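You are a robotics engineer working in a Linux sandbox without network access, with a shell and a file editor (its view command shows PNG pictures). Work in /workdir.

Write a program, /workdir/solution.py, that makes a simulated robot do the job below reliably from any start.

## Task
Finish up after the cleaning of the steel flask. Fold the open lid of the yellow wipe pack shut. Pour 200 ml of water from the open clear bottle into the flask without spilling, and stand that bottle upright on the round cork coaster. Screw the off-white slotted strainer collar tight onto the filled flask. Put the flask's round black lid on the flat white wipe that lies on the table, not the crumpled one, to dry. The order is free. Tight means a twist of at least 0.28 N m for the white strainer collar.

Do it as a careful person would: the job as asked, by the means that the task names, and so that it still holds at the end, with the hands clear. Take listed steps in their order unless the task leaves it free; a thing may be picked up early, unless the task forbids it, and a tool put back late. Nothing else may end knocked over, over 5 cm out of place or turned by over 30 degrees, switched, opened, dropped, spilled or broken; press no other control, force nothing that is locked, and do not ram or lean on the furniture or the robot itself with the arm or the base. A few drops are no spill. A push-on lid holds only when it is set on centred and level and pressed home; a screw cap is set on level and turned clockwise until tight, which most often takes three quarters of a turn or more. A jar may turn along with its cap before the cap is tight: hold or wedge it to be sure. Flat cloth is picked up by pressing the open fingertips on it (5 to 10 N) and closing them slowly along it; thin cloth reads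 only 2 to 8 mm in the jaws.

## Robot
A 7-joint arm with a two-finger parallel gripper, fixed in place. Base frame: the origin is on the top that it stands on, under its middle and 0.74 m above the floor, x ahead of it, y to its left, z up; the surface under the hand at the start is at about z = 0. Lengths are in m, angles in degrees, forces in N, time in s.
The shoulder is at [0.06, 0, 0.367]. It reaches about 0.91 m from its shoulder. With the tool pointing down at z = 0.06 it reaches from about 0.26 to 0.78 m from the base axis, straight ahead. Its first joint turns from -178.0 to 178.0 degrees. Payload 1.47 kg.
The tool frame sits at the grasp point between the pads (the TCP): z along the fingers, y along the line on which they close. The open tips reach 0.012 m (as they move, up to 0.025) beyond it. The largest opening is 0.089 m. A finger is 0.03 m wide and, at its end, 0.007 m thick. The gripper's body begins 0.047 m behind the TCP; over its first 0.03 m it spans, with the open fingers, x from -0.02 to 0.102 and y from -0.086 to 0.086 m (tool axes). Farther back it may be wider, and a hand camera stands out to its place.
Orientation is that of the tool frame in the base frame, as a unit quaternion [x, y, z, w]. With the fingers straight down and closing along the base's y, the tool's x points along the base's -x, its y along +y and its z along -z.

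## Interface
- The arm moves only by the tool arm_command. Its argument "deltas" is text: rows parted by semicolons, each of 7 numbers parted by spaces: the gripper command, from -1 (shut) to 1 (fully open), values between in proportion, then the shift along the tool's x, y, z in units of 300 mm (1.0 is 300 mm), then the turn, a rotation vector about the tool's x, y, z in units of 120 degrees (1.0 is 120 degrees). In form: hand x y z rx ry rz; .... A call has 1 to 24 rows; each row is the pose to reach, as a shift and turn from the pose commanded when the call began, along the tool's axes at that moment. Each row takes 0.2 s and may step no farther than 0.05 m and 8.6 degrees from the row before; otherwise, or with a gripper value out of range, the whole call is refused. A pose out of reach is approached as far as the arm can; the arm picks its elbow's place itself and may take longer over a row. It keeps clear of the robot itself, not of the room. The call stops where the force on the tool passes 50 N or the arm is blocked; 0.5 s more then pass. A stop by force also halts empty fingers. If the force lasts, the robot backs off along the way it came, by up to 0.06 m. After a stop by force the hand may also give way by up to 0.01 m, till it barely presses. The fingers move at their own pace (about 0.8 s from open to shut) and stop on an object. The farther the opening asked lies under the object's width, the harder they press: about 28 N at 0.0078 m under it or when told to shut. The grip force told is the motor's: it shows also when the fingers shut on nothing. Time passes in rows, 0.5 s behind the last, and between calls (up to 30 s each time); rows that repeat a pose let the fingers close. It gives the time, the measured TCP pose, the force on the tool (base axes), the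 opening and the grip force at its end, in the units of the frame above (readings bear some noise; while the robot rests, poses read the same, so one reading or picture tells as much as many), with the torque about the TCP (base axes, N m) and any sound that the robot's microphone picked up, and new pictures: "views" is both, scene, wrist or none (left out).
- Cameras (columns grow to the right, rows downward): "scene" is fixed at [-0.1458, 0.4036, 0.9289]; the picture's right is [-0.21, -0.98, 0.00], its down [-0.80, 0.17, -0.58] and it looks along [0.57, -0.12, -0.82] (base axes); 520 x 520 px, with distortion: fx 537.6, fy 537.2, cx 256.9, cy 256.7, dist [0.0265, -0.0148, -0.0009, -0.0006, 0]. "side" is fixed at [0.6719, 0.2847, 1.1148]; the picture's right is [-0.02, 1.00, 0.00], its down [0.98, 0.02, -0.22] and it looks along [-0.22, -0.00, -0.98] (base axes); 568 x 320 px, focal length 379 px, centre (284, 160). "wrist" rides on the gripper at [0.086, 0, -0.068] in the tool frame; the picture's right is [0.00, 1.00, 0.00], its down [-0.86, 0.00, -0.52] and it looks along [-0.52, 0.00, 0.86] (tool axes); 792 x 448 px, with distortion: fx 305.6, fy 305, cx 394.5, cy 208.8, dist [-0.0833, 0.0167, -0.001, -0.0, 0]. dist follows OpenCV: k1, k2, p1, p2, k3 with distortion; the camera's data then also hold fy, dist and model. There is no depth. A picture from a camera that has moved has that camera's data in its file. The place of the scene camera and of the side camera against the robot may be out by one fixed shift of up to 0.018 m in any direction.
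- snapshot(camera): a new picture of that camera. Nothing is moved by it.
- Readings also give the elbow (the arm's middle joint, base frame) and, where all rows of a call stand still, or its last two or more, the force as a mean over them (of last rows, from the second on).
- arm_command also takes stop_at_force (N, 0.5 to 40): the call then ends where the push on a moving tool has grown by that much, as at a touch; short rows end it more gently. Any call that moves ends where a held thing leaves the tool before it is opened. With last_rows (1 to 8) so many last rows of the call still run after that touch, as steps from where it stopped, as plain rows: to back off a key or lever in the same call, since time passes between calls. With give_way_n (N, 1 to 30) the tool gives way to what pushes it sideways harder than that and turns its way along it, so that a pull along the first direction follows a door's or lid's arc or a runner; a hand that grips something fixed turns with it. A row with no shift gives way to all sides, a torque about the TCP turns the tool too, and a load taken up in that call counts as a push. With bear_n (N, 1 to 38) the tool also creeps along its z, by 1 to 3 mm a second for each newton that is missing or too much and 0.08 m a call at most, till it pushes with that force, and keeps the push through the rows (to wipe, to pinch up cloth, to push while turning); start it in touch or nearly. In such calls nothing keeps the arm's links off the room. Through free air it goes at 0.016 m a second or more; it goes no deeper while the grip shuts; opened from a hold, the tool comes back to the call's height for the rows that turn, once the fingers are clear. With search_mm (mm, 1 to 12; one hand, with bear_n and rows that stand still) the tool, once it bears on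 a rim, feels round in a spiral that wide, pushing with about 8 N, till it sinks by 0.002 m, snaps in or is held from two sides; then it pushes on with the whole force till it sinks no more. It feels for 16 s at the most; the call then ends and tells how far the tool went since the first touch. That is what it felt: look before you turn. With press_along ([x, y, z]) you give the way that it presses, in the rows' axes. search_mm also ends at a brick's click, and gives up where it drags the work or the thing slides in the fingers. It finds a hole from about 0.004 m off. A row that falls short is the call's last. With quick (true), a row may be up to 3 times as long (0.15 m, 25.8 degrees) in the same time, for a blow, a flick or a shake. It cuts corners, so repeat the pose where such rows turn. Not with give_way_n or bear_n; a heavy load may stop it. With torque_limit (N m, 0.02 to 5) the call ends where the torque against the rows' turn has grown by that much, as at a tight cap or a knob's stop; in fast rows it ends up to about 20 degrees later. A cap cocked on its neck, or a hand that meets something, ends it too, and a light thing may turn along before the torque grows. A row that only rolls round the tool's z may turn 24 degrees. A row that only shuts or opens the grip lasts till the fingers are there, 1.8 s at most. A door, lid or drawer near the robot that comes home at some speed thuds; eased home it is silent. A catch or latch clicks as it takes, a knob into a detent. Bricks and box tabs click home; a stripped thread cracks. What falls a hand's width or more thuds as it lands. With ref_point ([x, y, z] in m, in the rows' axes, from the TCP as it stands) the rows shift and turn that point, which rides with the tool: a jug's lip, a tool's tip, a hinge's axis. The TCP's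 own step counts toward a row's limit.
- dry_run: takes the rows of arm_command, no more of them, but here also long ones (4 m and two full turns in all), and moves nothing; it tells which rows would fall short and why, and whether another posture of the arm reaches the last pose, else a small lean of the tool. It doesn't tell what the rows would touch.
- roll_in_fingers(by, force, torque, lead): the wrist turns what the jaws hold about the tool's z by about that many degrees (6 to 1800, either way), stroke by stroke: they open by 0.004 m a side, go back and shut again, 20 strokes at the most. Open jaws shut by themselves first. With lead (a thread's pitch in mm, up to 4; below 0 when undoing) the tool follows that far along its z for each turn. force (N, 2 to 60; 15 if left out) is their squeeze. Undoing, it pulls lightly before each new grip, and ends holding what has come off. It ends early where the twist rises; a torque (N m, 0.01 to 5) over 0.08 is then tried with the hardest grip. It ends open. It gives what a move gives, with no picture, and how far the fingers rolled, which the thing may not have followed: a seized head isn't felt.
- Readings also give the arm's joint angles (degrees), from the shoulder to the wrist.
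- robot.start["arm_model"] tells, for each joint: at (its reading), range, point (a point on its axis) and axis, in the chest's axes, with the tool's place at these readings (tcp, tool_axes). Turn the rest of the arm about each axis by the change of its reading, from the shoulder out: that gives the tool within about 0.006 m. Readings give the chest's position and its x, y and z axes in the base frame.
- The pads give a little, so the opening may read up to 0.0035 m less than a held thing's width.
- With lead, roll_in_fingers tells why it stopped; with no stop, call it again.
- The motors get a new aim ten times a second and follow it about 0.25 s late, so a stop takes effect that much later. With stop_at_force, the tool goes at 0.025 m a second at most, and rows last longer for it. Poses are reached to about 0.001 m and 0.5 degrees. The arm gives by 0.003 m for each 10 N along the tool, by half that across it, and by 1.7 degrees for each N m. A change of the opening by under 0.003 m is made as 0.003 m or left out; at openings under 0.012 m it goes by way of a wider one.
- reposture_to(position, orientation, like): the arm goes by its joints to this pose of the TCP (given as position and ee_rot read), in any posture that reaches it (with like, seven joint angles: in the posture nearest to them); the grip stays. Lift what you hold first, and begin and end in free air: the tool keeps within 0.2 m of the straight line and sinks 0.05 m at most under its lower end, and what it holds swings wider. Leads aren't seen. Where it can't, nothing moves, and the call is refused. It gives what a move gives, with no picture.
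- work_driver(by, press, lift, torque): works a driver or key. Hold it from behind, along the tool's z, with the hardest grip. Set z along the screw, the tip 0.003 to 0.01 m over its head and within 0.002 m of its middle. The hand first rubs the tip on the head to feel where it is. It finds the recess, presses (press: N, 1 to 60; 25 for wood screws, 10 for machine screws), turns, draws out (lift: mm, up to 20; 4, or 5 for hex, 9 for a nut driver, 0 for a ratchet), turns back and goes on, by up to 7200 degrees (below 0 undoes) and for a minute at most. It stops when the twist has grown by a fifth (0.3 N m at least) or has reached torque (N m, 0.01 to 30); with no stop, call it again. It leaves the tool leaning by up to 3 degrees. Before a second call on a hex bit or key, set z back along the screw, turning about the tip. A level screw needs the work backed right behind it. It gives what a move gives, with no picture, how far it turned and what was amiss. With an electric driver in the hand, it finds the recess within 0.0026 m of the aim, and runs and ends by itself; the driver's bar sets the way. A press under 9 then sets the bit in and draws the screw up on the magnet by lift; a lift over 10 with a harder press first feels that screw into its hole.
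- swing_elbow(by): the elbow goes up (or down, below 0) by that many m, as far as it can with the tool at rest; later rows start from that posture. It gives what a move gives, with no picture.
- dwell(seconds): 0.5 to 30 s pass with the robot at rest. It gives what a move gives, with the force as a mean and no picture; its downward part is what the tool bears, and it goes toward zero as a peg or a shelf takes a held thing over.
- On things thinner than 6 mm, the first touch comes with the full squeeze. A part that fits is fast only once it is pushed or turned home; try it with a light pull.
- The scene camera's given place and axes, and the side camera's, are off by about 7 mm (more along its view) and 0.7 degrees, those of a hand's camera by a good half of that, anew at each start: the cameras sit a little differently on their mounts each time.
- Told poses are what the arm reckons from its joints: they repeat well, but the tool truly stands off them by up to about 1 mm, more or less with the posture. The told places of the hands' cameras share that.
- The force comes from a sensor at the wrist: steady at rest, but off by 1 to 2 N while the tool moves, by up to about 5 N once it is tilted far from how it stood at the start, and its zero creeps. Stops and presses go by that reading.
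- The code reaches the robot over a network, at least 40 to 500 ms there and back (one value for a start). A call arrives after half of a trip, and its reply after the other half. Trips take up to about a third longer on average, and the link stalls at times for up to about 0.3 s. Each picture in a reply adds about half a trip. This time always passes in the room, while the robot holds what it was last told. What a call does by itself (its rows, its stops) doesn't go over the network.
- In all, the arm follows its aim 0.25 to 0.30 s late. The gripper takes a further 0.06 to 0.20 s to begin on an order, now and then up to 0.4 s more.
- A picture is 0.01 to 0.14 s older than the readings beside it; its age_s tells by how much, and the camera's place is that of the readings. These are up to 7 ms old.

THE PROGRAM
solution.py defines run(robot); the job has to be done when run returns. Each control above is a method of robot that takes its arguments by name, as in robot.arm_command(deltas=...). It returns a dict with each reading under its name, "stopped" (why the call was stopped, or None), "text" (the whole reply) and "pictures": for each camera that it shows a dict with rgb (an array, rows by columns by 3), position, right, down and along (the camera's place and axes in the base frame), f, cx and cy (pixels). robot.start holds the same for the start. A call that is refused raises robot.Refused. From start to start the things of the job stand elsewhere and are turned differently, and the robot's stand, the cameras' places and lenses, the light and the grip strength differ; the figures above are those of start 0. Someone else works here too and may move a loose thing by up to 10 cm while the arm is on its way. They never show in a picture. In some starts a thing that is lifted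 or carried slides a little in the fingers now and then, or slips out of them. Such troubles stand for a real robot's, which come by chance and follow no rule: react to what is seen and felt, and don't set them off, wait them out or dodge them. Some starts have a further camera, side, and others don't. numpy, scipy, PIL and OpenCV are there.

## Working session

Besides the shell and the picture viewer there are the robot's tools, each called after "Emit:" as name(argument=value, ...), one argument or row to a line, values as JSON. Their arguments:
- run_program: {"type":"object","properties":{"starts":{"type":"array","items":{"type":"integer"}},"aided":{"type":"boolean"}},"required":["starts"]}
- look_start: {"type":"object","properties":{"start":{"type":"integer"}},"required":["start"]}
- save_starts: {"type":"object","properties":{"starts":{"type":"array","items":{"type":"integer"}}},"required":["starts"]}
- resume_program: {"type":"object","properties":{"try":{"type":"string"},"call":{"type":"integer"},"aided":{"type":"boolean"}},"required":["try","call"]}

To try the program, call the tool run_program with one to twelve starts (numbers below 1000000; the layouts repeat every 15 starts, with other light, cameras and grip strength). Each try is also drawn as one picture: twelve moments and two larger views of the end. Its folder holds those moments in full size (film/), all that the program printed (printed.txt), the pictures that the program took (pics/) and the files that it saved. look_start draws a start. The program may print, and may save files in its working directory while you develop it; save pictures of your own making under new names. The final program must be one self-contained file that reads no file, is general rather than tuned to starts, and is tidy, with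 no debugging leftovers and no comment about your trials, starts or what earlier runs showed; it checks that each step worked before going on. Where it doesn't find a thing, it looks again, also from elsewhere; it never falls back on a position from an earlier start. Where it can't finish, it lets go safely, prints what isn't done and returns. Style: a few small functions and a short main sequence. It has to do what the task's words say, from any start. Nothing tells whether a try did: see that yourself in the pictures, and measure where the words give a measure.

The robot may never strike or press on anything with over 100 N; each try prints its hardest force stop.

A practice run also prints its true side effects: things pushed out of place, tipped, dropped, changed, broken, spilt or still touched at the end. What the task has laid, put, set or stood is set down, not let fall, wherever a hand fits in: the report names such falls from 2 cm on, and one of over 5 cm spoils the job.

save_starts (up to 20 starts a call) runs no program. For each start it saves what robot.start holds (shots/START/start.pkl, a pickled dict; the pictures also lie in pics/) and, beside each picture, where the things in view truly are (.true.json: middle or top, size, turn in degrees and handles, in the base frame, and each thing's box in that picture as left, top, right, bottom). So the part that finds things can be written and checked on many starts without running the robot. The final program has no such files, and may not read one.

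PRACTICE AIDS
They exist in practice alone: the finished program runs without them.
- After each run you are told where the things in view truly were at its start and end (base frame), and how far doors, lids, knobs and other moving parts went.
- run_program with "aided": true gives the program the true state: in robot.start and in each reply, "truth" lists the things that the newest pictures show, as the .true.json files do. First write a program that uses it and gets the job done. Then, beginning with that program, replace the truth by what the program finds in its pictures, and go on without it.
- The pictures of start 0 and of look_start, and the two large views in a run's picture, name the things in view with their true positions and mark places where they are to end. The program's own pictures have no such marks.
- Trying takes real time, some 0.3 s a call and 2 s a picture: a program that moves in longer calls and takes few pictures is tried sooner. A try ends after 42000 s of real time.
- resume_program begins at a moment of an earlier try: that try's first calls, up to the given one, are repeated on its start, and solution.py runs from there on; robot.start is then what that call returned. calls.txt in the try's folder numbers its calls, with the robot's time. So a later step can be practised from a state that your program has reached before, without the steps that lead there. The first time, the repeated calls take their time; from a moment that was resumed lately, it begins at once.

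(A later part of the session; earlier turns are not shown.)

Emit:
run_program(
  starts=[104,105,106,107,108,109,110,112,113,116,117,118],
)

```text
start 104: the program ran to its end; ended at 1120 s after 627 calls; force stops 0; side effects: none; picture: runs/032_start104/film.png
truly, at the start (base frame, m): wipe pack lid middle [0.606, 0.454, 0.075], turned to 115.0 degrees (shut 0.0, open 150.0); water bottle middle [0.686, 0.075, 0.09], turned -45.0 degrees; steel flask middle [0.597, 0.165, 0.107], turned 104.0 degrees; coaster middle [0.159, 0.368, 0.003], turned 16.0 degrees; black flask lid middle [0.721, 0.246, 0.013], turned 44.0 degrees; folded wipe middle [0.805, 0.12, 0.001], its own corners [[0.804, 0.029, 0.0], [0.713, 0.166, 0.0], [0.769, 0.192, 0.0], [0.805, 0.037, 0.001]], 63% lying open
truly, at the end (base frame, m): wipe pack lid middle [0.644, 0.439, 0.05], turned to -0.0 degrees (shut 0.0, open 150.0); water bottle middle [0.159, 0.37, 0.096], turned -22.0 degrees; steel flask middle [0.595, 0.161, 0.107], turned 100.0 degrees; coaster middle [0.159, 0.368, 0.003], turned 16.0 degrees; black flask lid middle [0.799, 0.116, 0.013], turned 131.0 degrees; folded wipe middle [0.804, 0.12, 0.0], its own corners [[0.801, 0.029, 0.0], [0.714, 0.169, 0.0], [0.771, 0.193, 0.0], [0.802, 0.036, 0.001]], 63% lying open; blue bottle cap middle [0.463, 0.087, 0.159], turned 135.0 degrees; white strainer collar middle [0.595, 0.161, 0.214], turned -62.0 degrees; frosted bottle middle [0.463, 0.087, 0.082], turned 135.0 degrees; white bottle cap middle [0.445, -0.049, 0.009], turned 135.0 degrees; new toothpick middle [0.33, -0.072, 0.002], turned 155.0 degrees; new toothpick middle [0.327, -0.076, 0.002], turned 156.0 degrees; new toothpick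 middle [0.326, -0.082, 0.002], turned 155.0 degrees; new toothpick middle [0.323, -0.086, 0.002], turned 154.0 degrees; toothpick tray middle [0.322, -0.088, 0.005], turned 155.0 degrees; new toothpick middle [0.32, -0.09, 0.002], turned 156.0 degrees
truly, parts that move: wipe pack lid turns from 0 (shut) to 150 (open) degrees: 115 at the start, -0 to 115 on the way, -0 at the end; flat remote power key slides from 0 (shut) to 1 (open) mm: -0 at the start, -0 to -0 on the way, -0 at the end; flat remote number three key slides from 0 (shut) to 1 (open) mm: -0 at the start, -0 to -0 on the way, -0 at the end; flat remote number six key slides from 0 (shut) to 1 (open) mm: -0 at the start, -0 to -0 on the way, -0 at the end; flat remote number nine key slides from 0 (shut) to 1 (open) mm: -0 at the start, -0 to -0 on the way, -0 at the end; flat remote brighter key slides from 0 (shut) to 1 (open) mm: -0 at the start, -0 to -0 on the way, -0 at the end
Trouble (put the black lid on the flat wipe): the arm fell short of its goal
The flask got 206 ml and its collar 0.35 N m.

start 105: the program ran to its end; ended at 1135 s after 672 calls; force stops 0; side effects: none; picture: runs/032_start105/film.png
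truly, at the start (base frame, m): wipe pack lid middle [0.571, 0.49, 0.075], turned to 115.0 degrees (shut 0.0, open 150.0); water bottle middle [0.62, 0.131, 0.09], turned 135.0 degrees; steel flask middle [0.519, 0.188, 0.107], turned -4.0 degrees; coaster middle [0.198, 0.331, 0.003], turned 127.0 degrees; black flask lid middle [0.686, 0.304, 0.013], turned 135.0 degrees; folded wipe middle [0.769, 0.155, 0.001], its own corners [[0.769, 0.065, 0.0], [0.677, 0.202, 0.0], [0.734, 0.228, 0.0], [0.77, 0.072, 0.001]], 63% lying open
truly, at the end (base frame, m): wipe pack lid middle [0.608, 0.473, 0.05], turned to -0.0 degrees (shut 0.0, open 150.0); water bottle middle [0.199, 0.33, 0.096], turned 174.0 degrees; steel flask middle [0.518, 0.187, 0.107], turned -12.0 degrees; coaster middle [0.198, 0.331, 0.003], turned 127.0 degrees; black flask lid middle [0.763, 0.152, 0.013], turned 146.0 degrees; folded wipe middle [0.769, 0.155, 0.0], its own corners [[0.77, 0.064, 0.0], [0.677, 0.201, 0.0], [0.733, 0.227, 0.0], [0.771, 0.072, 0.001]], 63% lying open; blue bottle cap middle [0.428, 0.123, 0.159], turned 135.0 degrees; white strainer collar middle [0.518, 0.187, 0.214], turned -60.0 degrees; frosted bottle middle [0.428, 0.123, 0.082], turned 135.0 degrees; white bottle cap middle [0.41, -0.014, 0.009], turned 135.0 degrees; new toothpick middle [0.294, -0.036, 0.002], turned 155.0 degrees; new toothpick middle [0.291, -0.041, 0.002], turned 156.0 degrees; new toothpick middle [0.291, -0.046, 0.002], turned 155.0 degrees; new toothpick middle [0.287, -0.051, 0.002], turned 154.0 degrees; toothpick tray middle [0.286, -0.053, 0.005], turned 155.0 degrees; new toothpick middle [0.284, -0.055, 0.002], turned 156.0 degrees
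truly, parts that move: wipe pack lid turns from 0 (shut) to 150 (open) degrees: 115 at the start, -0 to 115 on the way, -0 at the end; flat remote power key slides from 0 (shut) to 1 (open) mm: -0 at the start, -0 to -0 on the way, -0 at the end; flat remote number three key slides from 0 (shut) to 1 (open) mm: -0 at the start, -0 to -0 on the way, -0 at the end; flat remote number six key slides from 0 (shut) to 1 (open) mm: -0 at the start, -0 to -0 on the way, -0 at the end; flat remote brighter key slides from 0 (shut) to 1 (open) mm: -0 at the start, -0 to -0 on the way, -0 at the end; flat remote number nine key slides from 0 (shut) to 1 (open) mm: -0 at the start, -0 to -0 on the way, -0 at the end
Trouble (stand the bottle on the coaster): the thing slipped out of the fingers
The flask got 207 ml and its collar 0.37 N m.

start 106: the program ran to its end; ended at 2006 s after 1293 calls; force stops 0; side effects: flask tipped; flask was pushed out of place; picture: runs/032_start106/film.png
truly, at the start (base frame, m): wipe pack lid middle [0.693, 0.1, 0.345], turned to 115.0 degrees (shut 0.0, open 150.0); water bottle middle [0.353, 0.308, 0.36], turned 17.0 degrees; steel flask middle [0.504, 0.287, 0.377], turned 118.0 degrees; coaster middle [0.656, 0.474, 0.273], turned 71.0 degrees; black flask lid middle [0.465, 0.18, 0.283], turned -158.0 degrees; folded wipe middle [0.316, 0.196, 0.271], its own corners [[0.252, 0.261, 0.27], [0.414, 0.228, 0.27], [0.392, 0.17, 0.27], [0.256, 0.255, 0.271]], 63% lying open; used toothpick middle [0.398, 0.097, 0.271], turned -24.0 degrees; crumpled wipe middle [0.452, 0.041, 0.278], its own corners [[0.386, 0.018, 0.275], [0.471, -0.01, 0.28], [0.53, 0.063, 0.279], [0.369, 0.056, 0.273]], 51% lying open
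truly, at the end (base frame, m): wipe pack lid middle [0.655, 0.085, 0.32], turned to -0.0 degrees (shut 0.0, open 150.0); water bottle middle [0.658, 0.474, 0.366], turned 88.0 degrees; steel flask middle [0.366, 0.327, 0.302], turned -96.0 degrees; coaster middle [0.656, 0.474, 0.273], turned 71.0 degrees; black flask lid middle [0.317, 0.201, 0.283], turned -175.0 degrees; folded wipe middle [0.318, 0.197, 0.27], its own corners [[0.253, 0.261, 0.27], [0.415, 0.229, 0.27], [0.394, 0.171, 0.27], [0.258, 0.255, 0.271]], 63% lying open; fresh wipe middle [0.653, 0.084, 0.294], its own corners [[0.599, 0.138, 0.293], [0.651, 0.008, 0.293], [0.687, 0.022, 0.294], [0.634, 0.152, 0.294]], 43% lying open; wet wipe pack middle [0.656, 0.085, 0.296], turned -68.0 degrees; crumpled wipe middle [0.452, 0.041, 0.278], its own corners [[0.386, 0.018, 0.275], [0.471, -0.01, 0.28], [0.53, 0.063, 0.279], [0.369, 0.056, 0.273]], 51% lying open
truly, parts that move: wipe pack lid turns from 0 (shut) to 150 (open) degrees: 115 at the start, -0 to 115 on the way, -0 at the end; flat remote power key slides from 0 (shut) to 1 (open) mm: -0 at the start, -0 to -0 on the way, -0 at the end; flat remote number three key slides from 0 (shut) to 1 (open) mm: -0 at the start, -0 to -0 on the way, -0 at the end; flat remote number six key slides from 0 (shut) to 1 (open) mm: -0 at the start, -0 to -0 on the way, -0 at the end; flat remote number nine key slides from 0 (shut) to 1 (open) mm: -0 at the start, -0 to -0 on the way, -0 at the end; flat remote brighter key slides from 0 (shut) to 1 (open) mm: -0 at the start, -0 to -0 on the way, -0 at the end; flat remote channel up key slides from 0 (shut) to 1 (open) mm: -0 at the start, -0 to -0 on the way, -0 at the end; flat remote channel down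 key slides from 0 (shut) to 1 (open) mm: -0 at the start, -0 to -0 on the way, -0 at the end
Trouble (screw the collar tight): felt nothing to press on
Trouble (put the black lid on the flat wipe): the wipe was not found
Trouble (put the black lid on the flat wipe): the wipe was not found
Trouble (put the black lid on the flat wipe): the wipe was not found
Trouble (put the black lid on the flat wipe): the wipe was not found
Trouble (screw the collar tight): the closed flask is not where it was
Trouble (screw the collar tight): the closed flask is not where it was
Trouble (screw the collar tight): the closed flask is not where it was
The flask got 212 ml and its collar 0.08 N m.
Not done: put the black lid on the flat wipe
Not done: screw the collar tight

start 107: the program ran to its end; ended at 1376 s after 807 calls; force stops 0; side effects: none; picture: runs/032_start107/film.png
truly, at the start (base frame, m): wipe pack lid middle [0.561, -0.419, 0.345], turned to 115.0 degrees (shut 0.0, open 150.0); water bottle middle [0.537, -0.075, 0.36], turned 134.0 degrees; steel flask middle [0.598, -0.142, 0.377], turned -136.0 degrees; coaster middle [0.94, -0.048, 0.273], turned 169.0 degrees; black flask lid middle [0.458, -0.211, 0.283], turned -110.0 degrees; folded wipe middle [0.362, -0.085, 0.271], its own corners [[0.362, 0.006, 0.27], [0.454, -0.131, 0.27], [0.398, -0.157, 0.27], [0.361, -0.001, 0.271]], 63% lying open; used toothpick middle [0.351, -0.212, 0.271], turned -69.0 degrees; crumpled wipe middle [0.349, -0.291, 0.278], its own corners [[0.286, -0.26, 0.275], [0.326, -0.34, 0.28], [0.419, -0.33, 0.279], [0.301, -0.221, 0.273]], 51% lying open
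truly, at the end (base frame, m): wipe pack lid middle [0.523, -0.403, 0.32], turned to -0.0 degrees (shut 0.0, open 150.0); water bottle middle [0.94, -0.048, 0.366], turned 177.0 degrees; steel flask middle [0.599, -0.145, 0.377], turned -180.0 degrees; coaster middle [0.94, -0.048, 0.273], turned 169.0 degrees; black flask lid middle [0.366, -0.082, 0.283], turned 35.0 degrees; folded wipe middle [0.363, -0.083, 0.27], its own corners [[0.363, 0.007, 0.27], [0.454, -0.13, 0.27], [0.398, -0.156, 0.27], [0.362, 0.0, 0.271]], 63% lying open; white strainer collar middle [0.599, -0.145, 0.484], turned 15.0 degrees; blue bottle cap middle [0.704, -0.052, 0.429], turned -45.0 degrees; used toothpick middle [0.351, -0.212, 0.271], turned -69.0 degrees; crumpled wipe middle [0.349, -0.291, 0.278], its own corners [[0.286, -0.26, 0.275], [0.326, -0.34, 0.28], [0.419, -0.33, 0.279], [0.301, -0.221, 0.273]], 51% lying open; fresh wipe middle [0.521, -0.402, 0.294], its own corners [[0.521, -0.326, 0.293], [0.466, -0.455, 0.293], [0.501, -0.47, 0.294], [0.556, -0.341, 0.294]], 42% lying open
truly, parts that move: wipe pack lid turns from 0 (shut) to 150 (open) degrees: 115 at the start, -0 to 115 on the way, -0 at the end; flat remote number three key slides from 0 (shut) to 1 (open) mm: -0 at the start, -0 to -0 on the way, -0 at the end; flat remote power key slides from 0 (shut) to 1 (open) mm: -0 at the start, -0 to -0 on the way, -0 at the end; flat remote number six key slides from 0 (shut) to 1 (open) mm: -0 at the start, -0 to -0 on the way, -0 at the end; flat remote number nine key slides from 0 (shut) to 1 (open) mm: -0 at the start, -0 to -0 on the way, -0 at the end; flat remote brighter key slides from 0 (shut) to 1 (open) mm: -0 at the start, -0 to -0 on the way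, -0 at the end; flat remote channel up key slides from 0 (shut) to 1 (open) mm: -0 at the start, -0 to -0 on the way, -0 at the end; flat remote number two key slides from 0 (shut) to 1 (open) mm: -0 at the start, -0 to -0 on the way, -0 at the end
Trouble (pour 200 ml into the flask): the arm fell short of its goal
Trouble (stand the bottle on the coaster): the arm fell short of its goal
The flask got 209 ml and its collar 0.39 N m.

start 108: the program ran to its end; ended at 981 s after 628 calls; force stops 0; side effects: none; picture: runs/032_start108/film.png
truly, at the start (base frame, m): wipe pack lid middle [0.571, 0.49, 0.075], turned to 115.0 degrees (shut 0.0, open 150.0); water bottle middle [0.62, 0.131, 0.09], turned 135.0 degrees; steel flask middle [0.602, 0.243, 0.107], turned -31.0 degrees; coaster middle [0.217, 0.469, 0.003], turned -40.0 degrees; black flask lid middle [0.692, 0.319, 0.013], turned 15.0 degrees; folded wipe middle [0.769, 0.155, 0.001], its own corners [[0.769, 0.065, 0.0], [0.677, 0.202, 0.0], [0.734, 0.228, 0.0], [0.77, 0.072, 0.001]], 63% lying open; blue bottle cap middle [0.428, 0.123, 0.159], turned 135.0 degrees; frosted bottle middle [0.428, 0.123, 0.082], turned 135.0 degrees
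truly, at the end (base frame, m): wipe pack lid middle [0.608, 0.474, 0.05], turned to -0.0 degrees (shut 0.0, open 150.0); water bottle middle [0.216, 0.472, 0.096], turned -149.0 degrees; steel flask middle [0.594, 0.237, 0.107], turned -108.0 degrees; coaster middle [0.217, 0.469, 0.003], turned -40.0 degrees; black flask lid middle [0.749, 0.151, 0.013], turned 144.0 degrees; folded wipe middle [0.769, 0.155, 0.0], its own corners [[0.768, 0.064, 0.0], [0.678, 0.202, 0.0], [0.735, 0.227, 0.0], [0.769, 0.071, 0.001]], 63% lying open; blue bottle cap middle [0.428, 0.123, 0.159], turned 135.0 degrees; white strainer collar middle [0.594, 0.237, 0.214], turned -161.0 degrees; frosted bottle middle [0.428, 0.123, 0.082], turned 135.0 degrees; white bottle cap middle [0.41, -0.014, 0.009], turned 135.0 degrees; new toothpick middle [0.294, -0.036, 0.002], turned 155.0 degrees; new toothpick middle [0.291, -0.041, 0.002], turned 156.0 degrees
truly, parts that move: wipe pack lid turns from 0 (shut) to 150 (open) degrees: 115 at the start, -0 to 115 on the way, -0 at the end; flat remote number six key slides from 0 (shut) to 1 (open) mm: -0 at the start, -0 to -0 on the way, -0 at the end; flat remote number nine key slides from 0 (shut) to 1 (open) mm: -0 at the start, -0 to -0 on the way, -0 at the end; flat remote power key slides from 0 (shut) to 1 (open) mm: -0 at the start, -0 to -0 on the way, -0 at the end; flat remote number three key slides from 0 (shut) to 1 (open) mm: -0 at the start, -0 to -0 on the way, -0 at the end; flat remote brighter key slides from 0 (shut) to 1 (open) mm: -0 at the start, -0 to -0 on the way, -0 at the end; flat remote number two key slides from 0 (shut) to 1 (open) mm: -0 at the start, -0 to -0 on the way, -0 at the end
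The flask got 202 ml and its collar 0.35 N m.

start 109: the program ran to its end; ended at 1217 s after 630 calls; force stops 0; side effects: none; picture: runs/032_start109/film.png
truly, at the start (base frame, m): wipe pack lid middle [0.535, 0.454, 0.075], turned to 115.0 degrees (shut 0.0, open 150.0); water bottle middle [0.526, 0.081, 0.09], turned -140.0 degrees; steel flask middle [0.505, 0.184, 0.107], turned -40.0 degrees; coaster middle [0.087, 0.414, 0.003], turned 46.0 degrees; black flask lid middle [0.591, 0.236, 0.013], turned -152.0 degrees; folded wipe middle [0.734, 0.12, 0.001], its own corners [[0.734, 0.029, 0.0], [0.642, 0.166, 0.0], [0.698, 0.192, 0.0], [0.735, 0.037, 0.001]], 63% lying open
truly, at the end (base frame, m): wipe pack lid middle [0.573, 0.439, 0.05], turned to -0.0 degrees (shut 0.0, open 150.0); water bottle middle [0.088, 0.413, 0.096], turned 3.0 degrees; steel flask middle [0.503, 0.185, 0.107], turned -53.0 degrees; coaster middle [0.087, 0.414, 0.003], turned 46.0 degrees; black flask lid middle [0.728, 0.118, 0.013], turned -51.0 degrees; folded wipe middle [0.734, 0.12, 0.0], its own corners [[0.732, 0.029, 0.0], [0.643, 0.167, 0.0], [0.7, 0.193, 0.0], [0.733, 0.036, 0.001]], 63% lying open; blue bottle cap middle [0.392, 0.087, 0.159], turned 135.0 degrees; white strainer collar middle [0.503, 0.185, 0.214], turned 12.0 degrees; frosted bottle middle [0.392, 0.087, 0.082], turned 135.0 degrees; white bottle cap middle [0.375, -0.049, 0.009], turned 135.0 degrees; new toothpick middle [0.259, -0.072, 0.002], turned 155.0 degrees; new toothpick middle [0.256, -0.076, 0.002], turned 156.0 degrees; new toothpick middle [0.255, -0.082, 0.002], turned 155.0 degrees; steel cup middle [0.327, 0.359, 0.026], turned 135.0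 degrees; new toothpick middle [0.252, -0.086, 0.002], turned 154.0 degrees
truly, parts that move: wipe pack lid turns from 0 (shut) to 150 (open) degrees: 115 at the start, -0 to 115 on the way, -0 at the end; flat remote power key slides from 0 (shut) to 1 (open) mm: -0 at the start, -0 to -0 on the way, -0 at the end; flat remote number three key slides from 0 (shut) to 1 (open) mm: -0 at the start, -0 to -0 on the way, -0 at the end; flat remote number six key slides from 0 (shut) to 1 (open) mm: -0 at the start, -0 to -0 on the way, -0 at the end; flat remote number nine key slides from 0 (shut) to 1 (open) mm: -0 at the start, -0 to -0 on the way, -0 at the end; flat remote brighter key slides from 0 (shut) to 1 (open) mm: -0 at the start, -0 to -0 on the way, -0 at the end
The flask got 229 ml and its collar 0.37 N m.

start 110: the program ran to its end; ended at 1276 s after 753 calls; force stops 0; side effects: none; picture: runs/032_start110/film.png
truly, at the start (base frame, m): wipe pack lid middle [0.571, 0.49, 0.075], turned to 115.0 degrees (shut 0.0, open 150.0); water bottle middle [0.572, 0.136, 0.09], turned 40.0 degrees; steel flask middle [0.581, 0.252, 0.107], turned -127.0 degrees; coaster middle [0.044, 0.287, 0.003], turned 39.0 degrees; black flask lid middle [0.686, 0.304, 0.013], turned 135.0 degrees; folded wipe middle [0.769, 0.155, 0.001], its own corners [[0.769, 0.065, 0.0], [0.677, 0.202, 0.0], [0.734, 0.228, 0.0], [0.77, 0.072, 0.001]], 63% lying open; blue bottle cap middle [0.428, 0.123, 0.159], turned 135.0 degrees
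truly, at the end (base frame, m): wipe pack lid middle [0.608, 0.474, 0.05], turned to -0.0 degrees (shut 0.0, open 150.0); water bottle middle [0.046, 0.286, 0.096], turned 114.0 degrees; steel flask middle [0.578, 0.252, 0.107], turned -135.0 degrees; coaster middle [0.044, 0.287, 0.003], turned 39.0 degrees; black flask lid middle [0.743, 0.17, 0.013], turned 19.0 degrees; folded wipe middle [0.768, 0.154, 0.0], its own corners [[0.771, 0.063, 0.0], [0.675, 0.197, 0.0], [0.731, 0.225, 0.0], [0.772, 0.07, 0.001]], 63% lying open; blue bottle cap middle [0.428, 0.123, 0.159], turned 135.0 degrees; frosted bottle middle [0.428, 0.123, 0.082], turned 135.0 degrees; white strainer collar middle [0.578, 0.252, 0.214], turned -121.0 degrees; white bottle cap middle [0.41, -0.014, 0.009], turned 135.0 degrees; new toothpick middle [0.294, -0.036, 0.002], turned 155.0 degrees; new toothpick middle [0.291, -0.041, 0.002], turned 156.0 degrees; new toothpick middle [0.291, -0.046, 0.002], turned 155.0 degrees; new toothpick middle [0.287, -0.051, 0.002], turned 154.0 degrees; toothpick tray middle [0.286, -0.053, 0.005], turned 155.0 degrees; new toothpick middle [0.284, -0.055, 0.002], turned 156.0 degrees
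truly, parts that move: wipe pack lid turns from 0 (shut) to 150 (open) degrees: 115 at the start, -0 to 115 on the way, -0 at the end; flat remote number three key slides from 0 (shut) to 1 (open) mm: -0 at the start, -0 to -0 on the way, -0 at the end; flat remote number six key slides from 0 (shut) to 1 (open) mm: -0 at the start, -0 to -0 on the way, -0 at the end; flat remote number nine key slides from 0 (shut) to 1 (open) mm: -0 at the start, -0 to -0 on the way, -0 at the end; flat remote brighter key slides from 0 (shut) to 1 (open) mm: -0 at the start, -0 to -0 on the way, -0 at the end; flat remote power key slides from 0 (shut) to 1 (open) mm: -0 at the start, -0 to -0 on the way, -0 at the end; flat remote number two key slides from 0 (shut) to 1 (open) mm: -0 at the start, -0 to -0 on the way, -0 at the end; flat remote channel up key slides from 0 (shut) to 1 (open) mm: -0 at the start, -0 to -0 on the way, -0 at the end
Trouble (put the black lid on the flat wipe): the thing slipped out of the fingers
The flask got 206 ml and its collar 0.38 N m.

start 112: the program ran to its end; ended at 1290 s after 839 calls; force stops 0; side effects: none; picture: runs/032_start112/film.png
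truly, at the start (base frame, m): wipe pack lid middle [0.631, -0.348, 0.345], turned to 115.0 degrees (shut 0.0, open 150.0); water bottle middle [0.582, 0.01, 0.36], turned -45.0 degrees; steel flask middle [0.647, -0.05, 0.377], turned 35.0 degrees; coaster middle [0.903, -0.077, 0.273], turned -84.0 degrees; black flask lid middle [0.506, -0.14, 0.283], turned -131.0 degrees; folded wipe middle [0.433, -0.014, 0.271], its own corners [[0.433, 0.077, 0.27], [0.525, -0.06, 0.27], [0.468, -0.086, 0.27], [0.432, 0.07, 0.271]], 63% lying open; used toothpick middle [0.421, -0.142, 0.271], turned -69.0 degrees
truly, at the end (base frame, m): wipe pack lid middle [0.594, -0.333, 0.32], turned to -0.0 degrees (shut 0.0, open 150.0); water bottle middle [0.9, -0.076, 0.366], turned 53.0 degrees; steel flask middle [0.646, -0.051, 0.377], turned -86.0 degrees; coaster middle [0.903, -0.077, 0.273], turned -84.0 degrees; black flask lid middle [0.434, -0.012, 0.283], turned -167.0 degrees; folded wipe middle [0.434, -0.015, 0.27], its own corners [[0.436, 0.076, 0.27], [0.524, -0.064, 0.27], [0.467, -0.088, 0.27], [0.435, 0.069, 0.271]], 63% lying open; white strainer collar middle [0.646, -0.051, 0.484], turned -31.0 degrees; used toothpick middle [0.421, -0.142, 0.271], turned -69.0 degrees; crumpled wipe middle [0.42, -0.22, 0.278], its own corners [[0.357, -0.19, 0.275], [0.396, -0.269, 0.28], [0.49, -0.26, 0.279], [0.371, -0.151, 0.273]], 51% lying open
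truly, parts that move: wipe pack lid turns from 0 (shut) to 150 (open) degrees: 115 at the start, -0 to 115 on the way, -0 at the end; flat remote power key slides from 0 (shut) to 1 (open) mm: -0 at the start, -0 to -0 on the way, -0 at the end; flat remote number three key slides from 0 (shut) to 1 (open) mm: -0 at the start, -0 to -0 on the way, -0 at the end; flat remote number six key slides from 0 (shut) to 1 (open) mm: -0 at the start, -0 to -0 on the way, -0 at the end; flat remote channel down key slides from 0 (shut) to 1 (open) mm: -0 at the start, -0 to -0 on the way, -0 at the end; flat remote back key slides from 0 (shut) to 1 (open) mm: -0 at the start, -0 to -0 on the way, -0 at the end; flat remote brighter key slides from 0 (shut) to 1 (open) mm: -0 at the start, -0 to -0 on the way, -0 at the end; flat remote number nine key slides from 0 (shut) to 1 (open) mm: -0 at the start, -0 to -0 on the way, -0 at the end
The flask got 213 ml and its collar 0.38 N m.

start 113: the program ran to its end; ended at 1349 s after 762 calls; force stops 0; side effects: none; picture: runs/032_start113/film.png
truly, at the start (base frame, m): wipe pack lid middle [0.693, 0.1, 0.345], turned to 115.0 degrees (shut 0.0, open 150.0); water bottle middle [0.435, 0.315, 0.36], turned -179.0 degrees; steel flask middle [0.665, 0.411, 0.377], turned 172.0 degrees; coaster middle [0.808, 0.434, 0.273], turned 77.0 degrees; black flask lid middle [0.506, 0.155, 0.283], turned 94.0 degrees; folded wipe middle [0.316, 0.196, 0.271], its own corners [[0.252, 0.261, 0.27], [0.414, 0.228, 0.27], [0.392, 0.17, 0.27], [0.256, 0.255, 0.271]], 63% lying open; used toothpick middle [0.398, 0.097, 0.271], turned -24.0 degrees; crumpled wipe middle [0.452, 0.041, 0.278], its own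 corners [[0.386, 0.018, 0.275], [0.471, -0.01, 0.28], [0.53, 0.063, 0.279], [0.369, 0.056, 0.273]], 51% lying open
truly, at the end (base frame, m): wipe pack lid middle [0.656, 0.085, 0.32], turned to -0.0 degrees (shut 0.0, open 150.0); water bottle middle [0.807, 0.434, 0.366], turned 119.0 degrees; steel flask middle [0.666, 0.412, 0.377], turned 127.0 degrees; coaster middle [0.808, 0.434, 0.273], turned 77.0 degrees; black flask lid middle [0.318, 0.2, 0.283], turned 108.0 degrees; folded wipe middle [0.317, 0.197, 0.27], its own corners [[0.251, 0.26, 0.27], [0.414, 0.232, 0.27], [0.394, 0.173, 0.27], [0.256, 0.254, 0.271]], 63% lying open; crumpled wipe middle [0.452, 0.041, 0.278], its own corners [[0.386, 0.018, 0.275], [0.471, -0.01, 0.28], [0.53, 0.063, 0.279], [0.369, 0.056, 0.273]], 51% lying open; used toothpick middle [0.398, 0.097, 0.271], turned -24.0 degrees; white strainer collar middle [0.666, 0.412, 0.484], turned -119.0 degrees; blue bottle cap middle [0.534, 0.461, 0.429], turned 0.0 degrees; fresh wipe middle [0.653, 0.084, 0.294], its own corners [[0.599, 0.138, 0.293], [0.652, 0.008, 0.293], [0.687, 0.022, 0.294], [0.634, 0.152, 0.294]], 43% lying open; wet wipe pack middle [0.656, 0.085, 0.296], turned -68.0 degrees
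truly, parts that move: wipe pack lid turns from 0 (shut) to 150 (open) degrees: 115 at the start, -0 to 115 on the way, -0 at the end; flat remote power key slides from 0 (shut) to 1 (open) mm: -0 at the start, -0 to -0 on the way, -0 at the end; flat remote number three key slides from 0 (shut) to 1 (open) mm: -0 at the start, -0 to -0 on the way, -0 at the end; flat remote number six key slides from 0 (shut) to 1 (open) mm: -0 at the start, -0 to -0 on the way, -0 at the end; flat remote number nine key slides from 0 (shut) to 1 (open) mm: -0 at the start, -0 to -0 on the way, -0 at the end; flat remote brighter key slides from 0 (shut) to 1 (open) mm: -0 at the start, -0 to -0 on the way, -0 at the end; flat remote channel up key slides from 0 (shut) to 1 (open) mm: -0 at the start, -0 to -0 on the way, -0 at the end; flat remote channel down key slides from 0 (shut) to 1 (open) mm: -0 at the start, -0 to -0 on the way, -0 at the end
Trouble (put the black lid on the flat wipe): the lid is not where it was
The flask got 200 ml and its collar 0.38 N m.

start 116: the program ran to its end; ended at 994 s after 620 calls; force stops 0; side effects: none; picture: runs/032_start116/film.png
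truly, at the start (base frame, m): wipe pack lid middle [0.571, 0.419, 0.075], turned to 115.0 degrees (shut 0.0, open 150.0); water bottle middle [0.504, -0.012, 0.09], turned 137.0 degrees; steel flask middle [0.556, 0.165, 0.107], turned -161.0 degrees; coaster middle [0.145, 0.342, 0.003], turned -129.0 degrees; black flask lid middle [0.67, 0.235, 0.013], turned -75.0 degrees; folded wipe middle [0.769, 0.085, 0.001], its own corners [[0.769, -0.006, 0.0], [0.677, 0.131, 0.0], [0.734, 0.157, 0.0], [0.77, 0.001, 0.001]], 63% lying open; blue bottle cap middle [0.428, 0.052, 0.159], turned 135.0 degrees
truly, at the end (base frame, m): wipe pack lid middle [0.609, 0.403, 0.05], turned to -0.0 degrees (shut 0.0, open 150.0); water bottle middle [0.145, 0.342, 0.096], turned -157.0 degrees; steel flask middle [0.553, 0.163, 0.107], turned 172.0 degrees; coaster middle [0.145, 0.342, 0.003], turned -129.0 degrees; black flask lid middle [0.765, 0.082, 0.013], turned -137.0 degrees; folded wipe middle [0.769, 0.085, 0.0], its own corners [[0.766, -0.006, 0.0], [0.679, 0.133, 0.0], [0.736, 0.158, 0.0], [0.767, 0.001, 0.001]], 63% lying open; blue bottle cap middle [0.428, 0.052, 0.159], turned 135.0 degrees; white strainer collar middle [0.553, 0.163, 0.214], turned 20.0 degrees; frosted bottle middle [0.428, 0.052, 0.082], turned 135.0 degrees; white bottle cap middle [0.41, -0.085, 0.009], turned 135.0 degrees; new toothpick middle [0.294, -0.107, 0.002], turned 155.0 degrees; new toothpick middle [0.291, -0.111, 0.002], turned 156.0 degrees; new toothpick middle [0.291, -0.117, 0.002], turned 155.0 degrees; new toothpick middle [0.287, -0.121, 0.002], turned 154.0 degrees; toothpick tray middle [0.286, -0.124, 0.005], turned 155.0 degrees; new toothpick middle [0.284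, -0.126, 0.002], turned 156.0 degrees
truly, parts that move: wipe pack lid turns from 0 (shut) to 150 (open) degrees: 115 at the start, -0 to 115 on the way, -0 at the end; flat remote power key slides from 0 (shut) to 1 (open) mm: -0 at the start, -0 to -0 on the way, -0 at the end; flat remote number three key slides from 0 (shut) to 1 (open) mm: -0 at the start, -0 to -0 on the way, -0 at the end; flat remote number six key slides from 0 (shut) to 1 (open) mm: -0 at the start, -0 to -0 on the way, -0 at the end; flat remote number nine key slides from 0 (shut) to 1 (open) mm: -0 at the start, -0 to -0 on the way, -0 at the end; flat remote brighter key slides from 0 (shut) to 1 (open) mm: -0 at the start, -0 to -0 on the way, -0 at the end; flat remote number five key slides from 0 (shut) to 1 (open) mm: -0 at the start, -0 to -0 on the way, -0 at the end; flat remote channel up key slides from 0 (shut) to 1 (open) mm: -0 at the start, -0 to -0 on the way, -0 at the end
The flask got 199 ml and its collar 0.38 N m.

start 117: the program ran to its end; ended at 972 s after 625 calls; force stops 0; side effects: none; picture: runs/032_start117/film.png
truly, at the start (base frame, m): wipe pack lid middle [0.571, 0.49, 0.075], turned to 115.0 degrees (shut 0.0, open 150.0); water bottle middle [0.62, 0.131, 0.09], turned 135.0 degrees; steel flask middle [0.499, 0.175, 0.107], turned 142.0 degrees; coaster middle [0.211, 0.368, 0.003], turned -28.0 degrees; black flask lid middle [0.686, 0.304, 0.013], turned 135.0 degrees; folded wipe middle [0.769, 0.155, 0.001], its own corners [[0.769, 0.065, 0.0], [0.677, 0.202, 0.0], [0.734, 0.228, 0.0], [0.77, 0.072, 0.001]], 63% lying open; blue bottle cap middle [0.428, 0.123, 0.159], turned 135.0 degrees; steel cup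 middle [0.363, 0.394, 0.026], turned 135.0 degrees
truly, at the end (base frame, m): wipe pack lid middle [0.607, 0.473, 0.05], turned to -0.0 degrees (shut 0.0, open 150.0); water bottle middle [0.211, 0.368, 0.096], turned -161.0 degrees; steel flask middle [0.497, 0.177, 0.107], turned 136.0 degrees; coaster middle [0.211, 0.368, 0.003], turned -28.0 degrees; black flask lid middle [0.766, 0.153, 0.013], turned 82.0 degrees; folded wipe middle [0.769, 0.155, 0.0], its own corners [[0.769, 0.064, 0.0], [0.677, 0.202, 0.0], [0.734, 0.228, 0.0], [0.769, 0.072, 0.001]], 63% lying open; white strainer collar middle [0.497, 0.177, 0.214], turned -96.0 degrees; blue bottle cap middle [0.428, 0.123, 0.159], turned 135.0 degrees; frosted bottle middle [0.428, 0.123, 0.082], turned 135.0 degrees; white bottle cap middle [0.41, -0.014, 0.009], turned 135.0 degrees; new toothpick middle [0.294, -0.036, 0.002], turned 155.0 degrees; new toothpick middle [0.291, -0.041, 0.002], turned 156.0 degrees; new toothpick middle [0.291, -0.046, 0.002], turned 155.0 degrees; new toothpick middle [0.287, -0.051, 0.002], turned 154.0 degrees; toothpick tray middle [0.286, -0.053, 0.005], turned 155.0 degrees; new toothpick middle [0.284, -0.055, 0.002], turned 156.0 degrees
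truly, parts that move: wipe pack lid turns from 0 (shut) to 150 (open) degrees: 115 at the start, -0 to 115 on the way, -0 at the end; flat remote power key slides from 0 (shut) to 1 (open) mm: -0 at the start, -0 to -0 on the way, -0 at the end; flat remote number nine key slides from 0 (shut) to 1 (open) mm: -0 at the start, -0 to -0 on the way, -0 at the end; flat remote brighter key slides from 0 (shut) to 1 (open) mm: -0 at the start, -0 to -0 on the way, -0 at the end; flat remote number six key slides from 0 (shut) to 1 (open) mm: -0 at the start, -0 to -0 on the way, -0 at the end; flat remote number three key slides from 0 (shut) to 1 (open) mm: -0 at the start, -0 to -0 on the way, -0 at the end; flat remote number two key slides from 0 (shut) to 1 (open) mm: -0 at the start, -0 to -0 on the way, -0 at the end
The flask got 209 ml and its collar 0.38 N m.

start 118: the program ran to its end; ended at 1048 s after 616 calls; force stops 0; side effects: none; picture: runs/032_start118/film.png
truly, at the start (base frame, m): wipe pack lid middle [0.535, 0.454, 0.075], turned to 115.0 degrees (shut 0.0, open 150.0); water bottle middle [0.468, 0.143, 0.09], turned 111.0 degrees; steel flask middle [0.557, 0.204, 0.107], turned -129.0 degrees; coaster middle [0.033, 0.301, 0.003], turned -112.0 degrees; black flask lid middle [0.644, 0.274, 0.013], turned 140.0 degrees; folded wipe middle [0.734, 0.12, 0.001], its own corners [[0.734, 0.029, 0.0], [0.642, 0.166, 0.0], [0.698, 0.192, 0.0], [0.735, 0.036, 0.001]], 63% lying open; blue bottle cap middle [0.392, 0.087, 0.159], turned 135.0 degrees
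truly, at the end (base frame, m): wipe pack lid middle [0.573, 0.439, 0.05], turned to -0.0 degrees (shut 0.0, open 150.0); water bottle middle [0.036, 0.3, 0.096], turned -166.0 degrees; steel flask middle [0.552, 0.208, 0.107], turned -136.0 degrees; coaster middle [0.033, 0.301, 0.003], turned -112.0 degrees; black flask lid middle [0.73, 0.12, 0.013], turned 66.0 degrees; folded wipe middle [0.736, 0.12, 0.0], its own corners [[0.738, 0.029, 0.0], [0.643, 0.164, 0.0], [0.699, 0.192, 0.0], [0.738, 0.037, 0.001]], 63% lying open; blue bottle cap middle [0.392, 0.087, 0.159], turned 135.0 degrees; white strainer collar middle [0.552, 0.208, 0.214], turned -62.0 degrees; frosted bottle middle [0.392, 0.087, 0.082], turned 135.0 degrees; white bottle cap middle [0.375, -0.05, 0.009], turned 135.0 degrees; new toothpick middle [0.259, -0.072, 0.002], turned 155.0 degrees; new toothpick middle [0.256, -0.076, 0.002], turned 156.0 degrees; new toothpick middle [0.255, -0.082, 0.002], turned 155.0 degrees; new toothpick middle [0.252, -0.086, 0.002], turned 154.0 degrees; toothpick tray middle [0.251, -0.088, 0.005], turned 155.0 degrees; new toothpick middle [0.249, -0.09, 0.002], turned 156.0 degrees
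truly, parts that move: wipe pack lid turns from 0 (shut) to 150 (open) degrees: 115 at the start, -0 to 115 on the way, -0 at the end; flat remote power key slides from 0 (shut) to 1 (open) mm: -0 at the start, -0 to -0 on the way, -0 at the end; flat remote number three key slides from 0 (shut) to 1 (open) mm: -0 at the start, -0 to -0 on the way, -0 at the end; flat remote number six key slides from 0 (shut) to 1 (open) mm: -0 at the start, -0 to -0 on the way, -0 at the end; flat remote number nine key slides from 0 (shut) to 1 (open) mm: -0 at the start, -0 to -0 on the way, -0 at the end; flat remote brighter key slides from 0 (shut) to 1 (open) mm: -0 at the start, -0 to -0 on the way, -0 at the end; flat remote channel up key slides from 0 (shut) to 1 (open) mm: -0 at the start, -0 to -0 on the way, -0 at the end; flat remote channel down key slides from 0 (shut) to 1 (open) mm: -0 at the start, -0 to -0 on the way, -0 at the end
The flask got 202 ml and its collar 0.36 N m.
```

```bash
cd /workdir
ls runs/032_start106/film | tr '\n' ' '; echo; awk '$3=="s" && $4!="arm_command" && $4!="dwell"' runs/032_start106/calls.txt | awk '$1>470 && $1<760 {printf "%s@%s:%s ", $1,$2,substr($4,1,4)}'; echo; ls runs/032_start106/pics | grep png | sed 's/_wrist.png//' | sort -n | tr '\n' ' '
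```

```text
00_0s.png 01_55s.png 02_116s.png 03_191s.png 04_293s.png 05_455s.png 06_734s.png 07_905s.png 08_1115s.png 09_1373s.png 10_1696s.png 11_2006s.png 
472@760.0:snap 481@774.7:repo 484@776.9:snap 485@778.7:repo 488@781.0:snap 489@782.8:repo 490@787.7:repo 493@789.9:snap 494@792.2:repo 495@794.1:repo 496@796.1:repo 499@798.4:snap 500@800.3:repo 501@801.9:repo 504@804.1:snap 505@806.0:repo 508@808.2:snap 509@815.2:repo 510@817.1:repo 514@821.0:snap 569@904.1:repo 572@906.3:snap 573@908.2:repo 576@910.4:snap 577@912.9:repo 580@915.1:snap 581@917.1:repo 582@918.7:repo 585@920.9:snap 586@922.9:repo 587@924.4:repo 590@926.6:snap 591@928.4:repo 594@930.6:snap 595@937.7:repo 596@939.7:repo 600@943.9:snap 653@1039.5:repo 654@1041.5:repo 655@1043.4:repo 656@1045.4:repo 659@1047.6:snap 660@1049.4:repo 663@1051.6:snap 664@1053.6:repo 665@1058.2:repo 668@1060.4:snap 669@1062.6:repo 670@1064.5:repo 671@1067.2:repo 674@1069.5:snap 675@1071.3:repo 676@1073.6:repo 679@1075.8:snap 680@1077.5:repo 683@1079.8:snap 684@1090.2:repo 685@1092.2:repo 686@1094.3:repo 689@1096.5:snap 690@1098.8:repo 691@1103.8:repo 694@1106.0:snap 695@1108.1:repo 696@1109.7:repo 697@1111.4:repo 698@1113.8:repo 701@1116.2:snap 702@1118.7:repo 705@1121.7:snap 706@1123.6:repo 709@1125.8:snap 710@1131.9:repo 711@1133.9:repo 712@1135.9:repo 715@1138.1:snap 716@1140.0:repo 719@1142.3:snap 720@1144.2:repo 721@1148.7:repo 724@1150.9:snap 725@1153.5:repo 726@1155.3:repo 727@1158.0:repo 730@1161.0:snap 733@1167.5:repo 734@1169.2:repo 737@1171.6:snap 738@1173.3:repo 741@1175.6:snap 742@1177.4:repo 743@1181.1:repo 746@1183.4:snap 747@1185.7:repo 748@1187.5:repo 749@1189.6:repo 752@1191.8:snap 753@1193.7:repo 754@1195.2:repo 757@1197.4:snap 758@1199.3:repo 
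000 000_scene.png 000_side.png 010 017 025 031 039 044 048 054 060 065 073 077 084 091 097 101 108 137 142 146 152 157 162 170 261 267 270 274 287 379 384 389 395 400 404 413 433 437 441 446 452 456 463 481 485 491 497 502 506 512 522 535 539 544 550 555 559 566 626 630 634 639 644 648 654 715 719 725 731 736 740 746 751 759 763 767 773 777 782 788 795 800 805 811 816 820 826 831 837 842 846 852 856 861 867 874 878 882 888 893 897 903 908 915 919 923 929 934 939 945 952 956 960 965 970 974 980 986 993 997 1001 1007 1011 1016 1022 1029 1033 1039 1045 1050 1054 1060 1065 1072 1076 1080 1086 1090 1096 1102 1107 1117 1121 1126 1132 1137 1141 1148 1153 1159 1163 1167 1173 1177 1181 1188 1193 1203 1207 1213 1219 1224 1228 1234 1239 1246 1250 1254 1260 1264 1269 1277 1282 1292 1296 1300 1305 1310 1314 1320 1325 1331 1335 1339 1346 1350 1355 1361 
```

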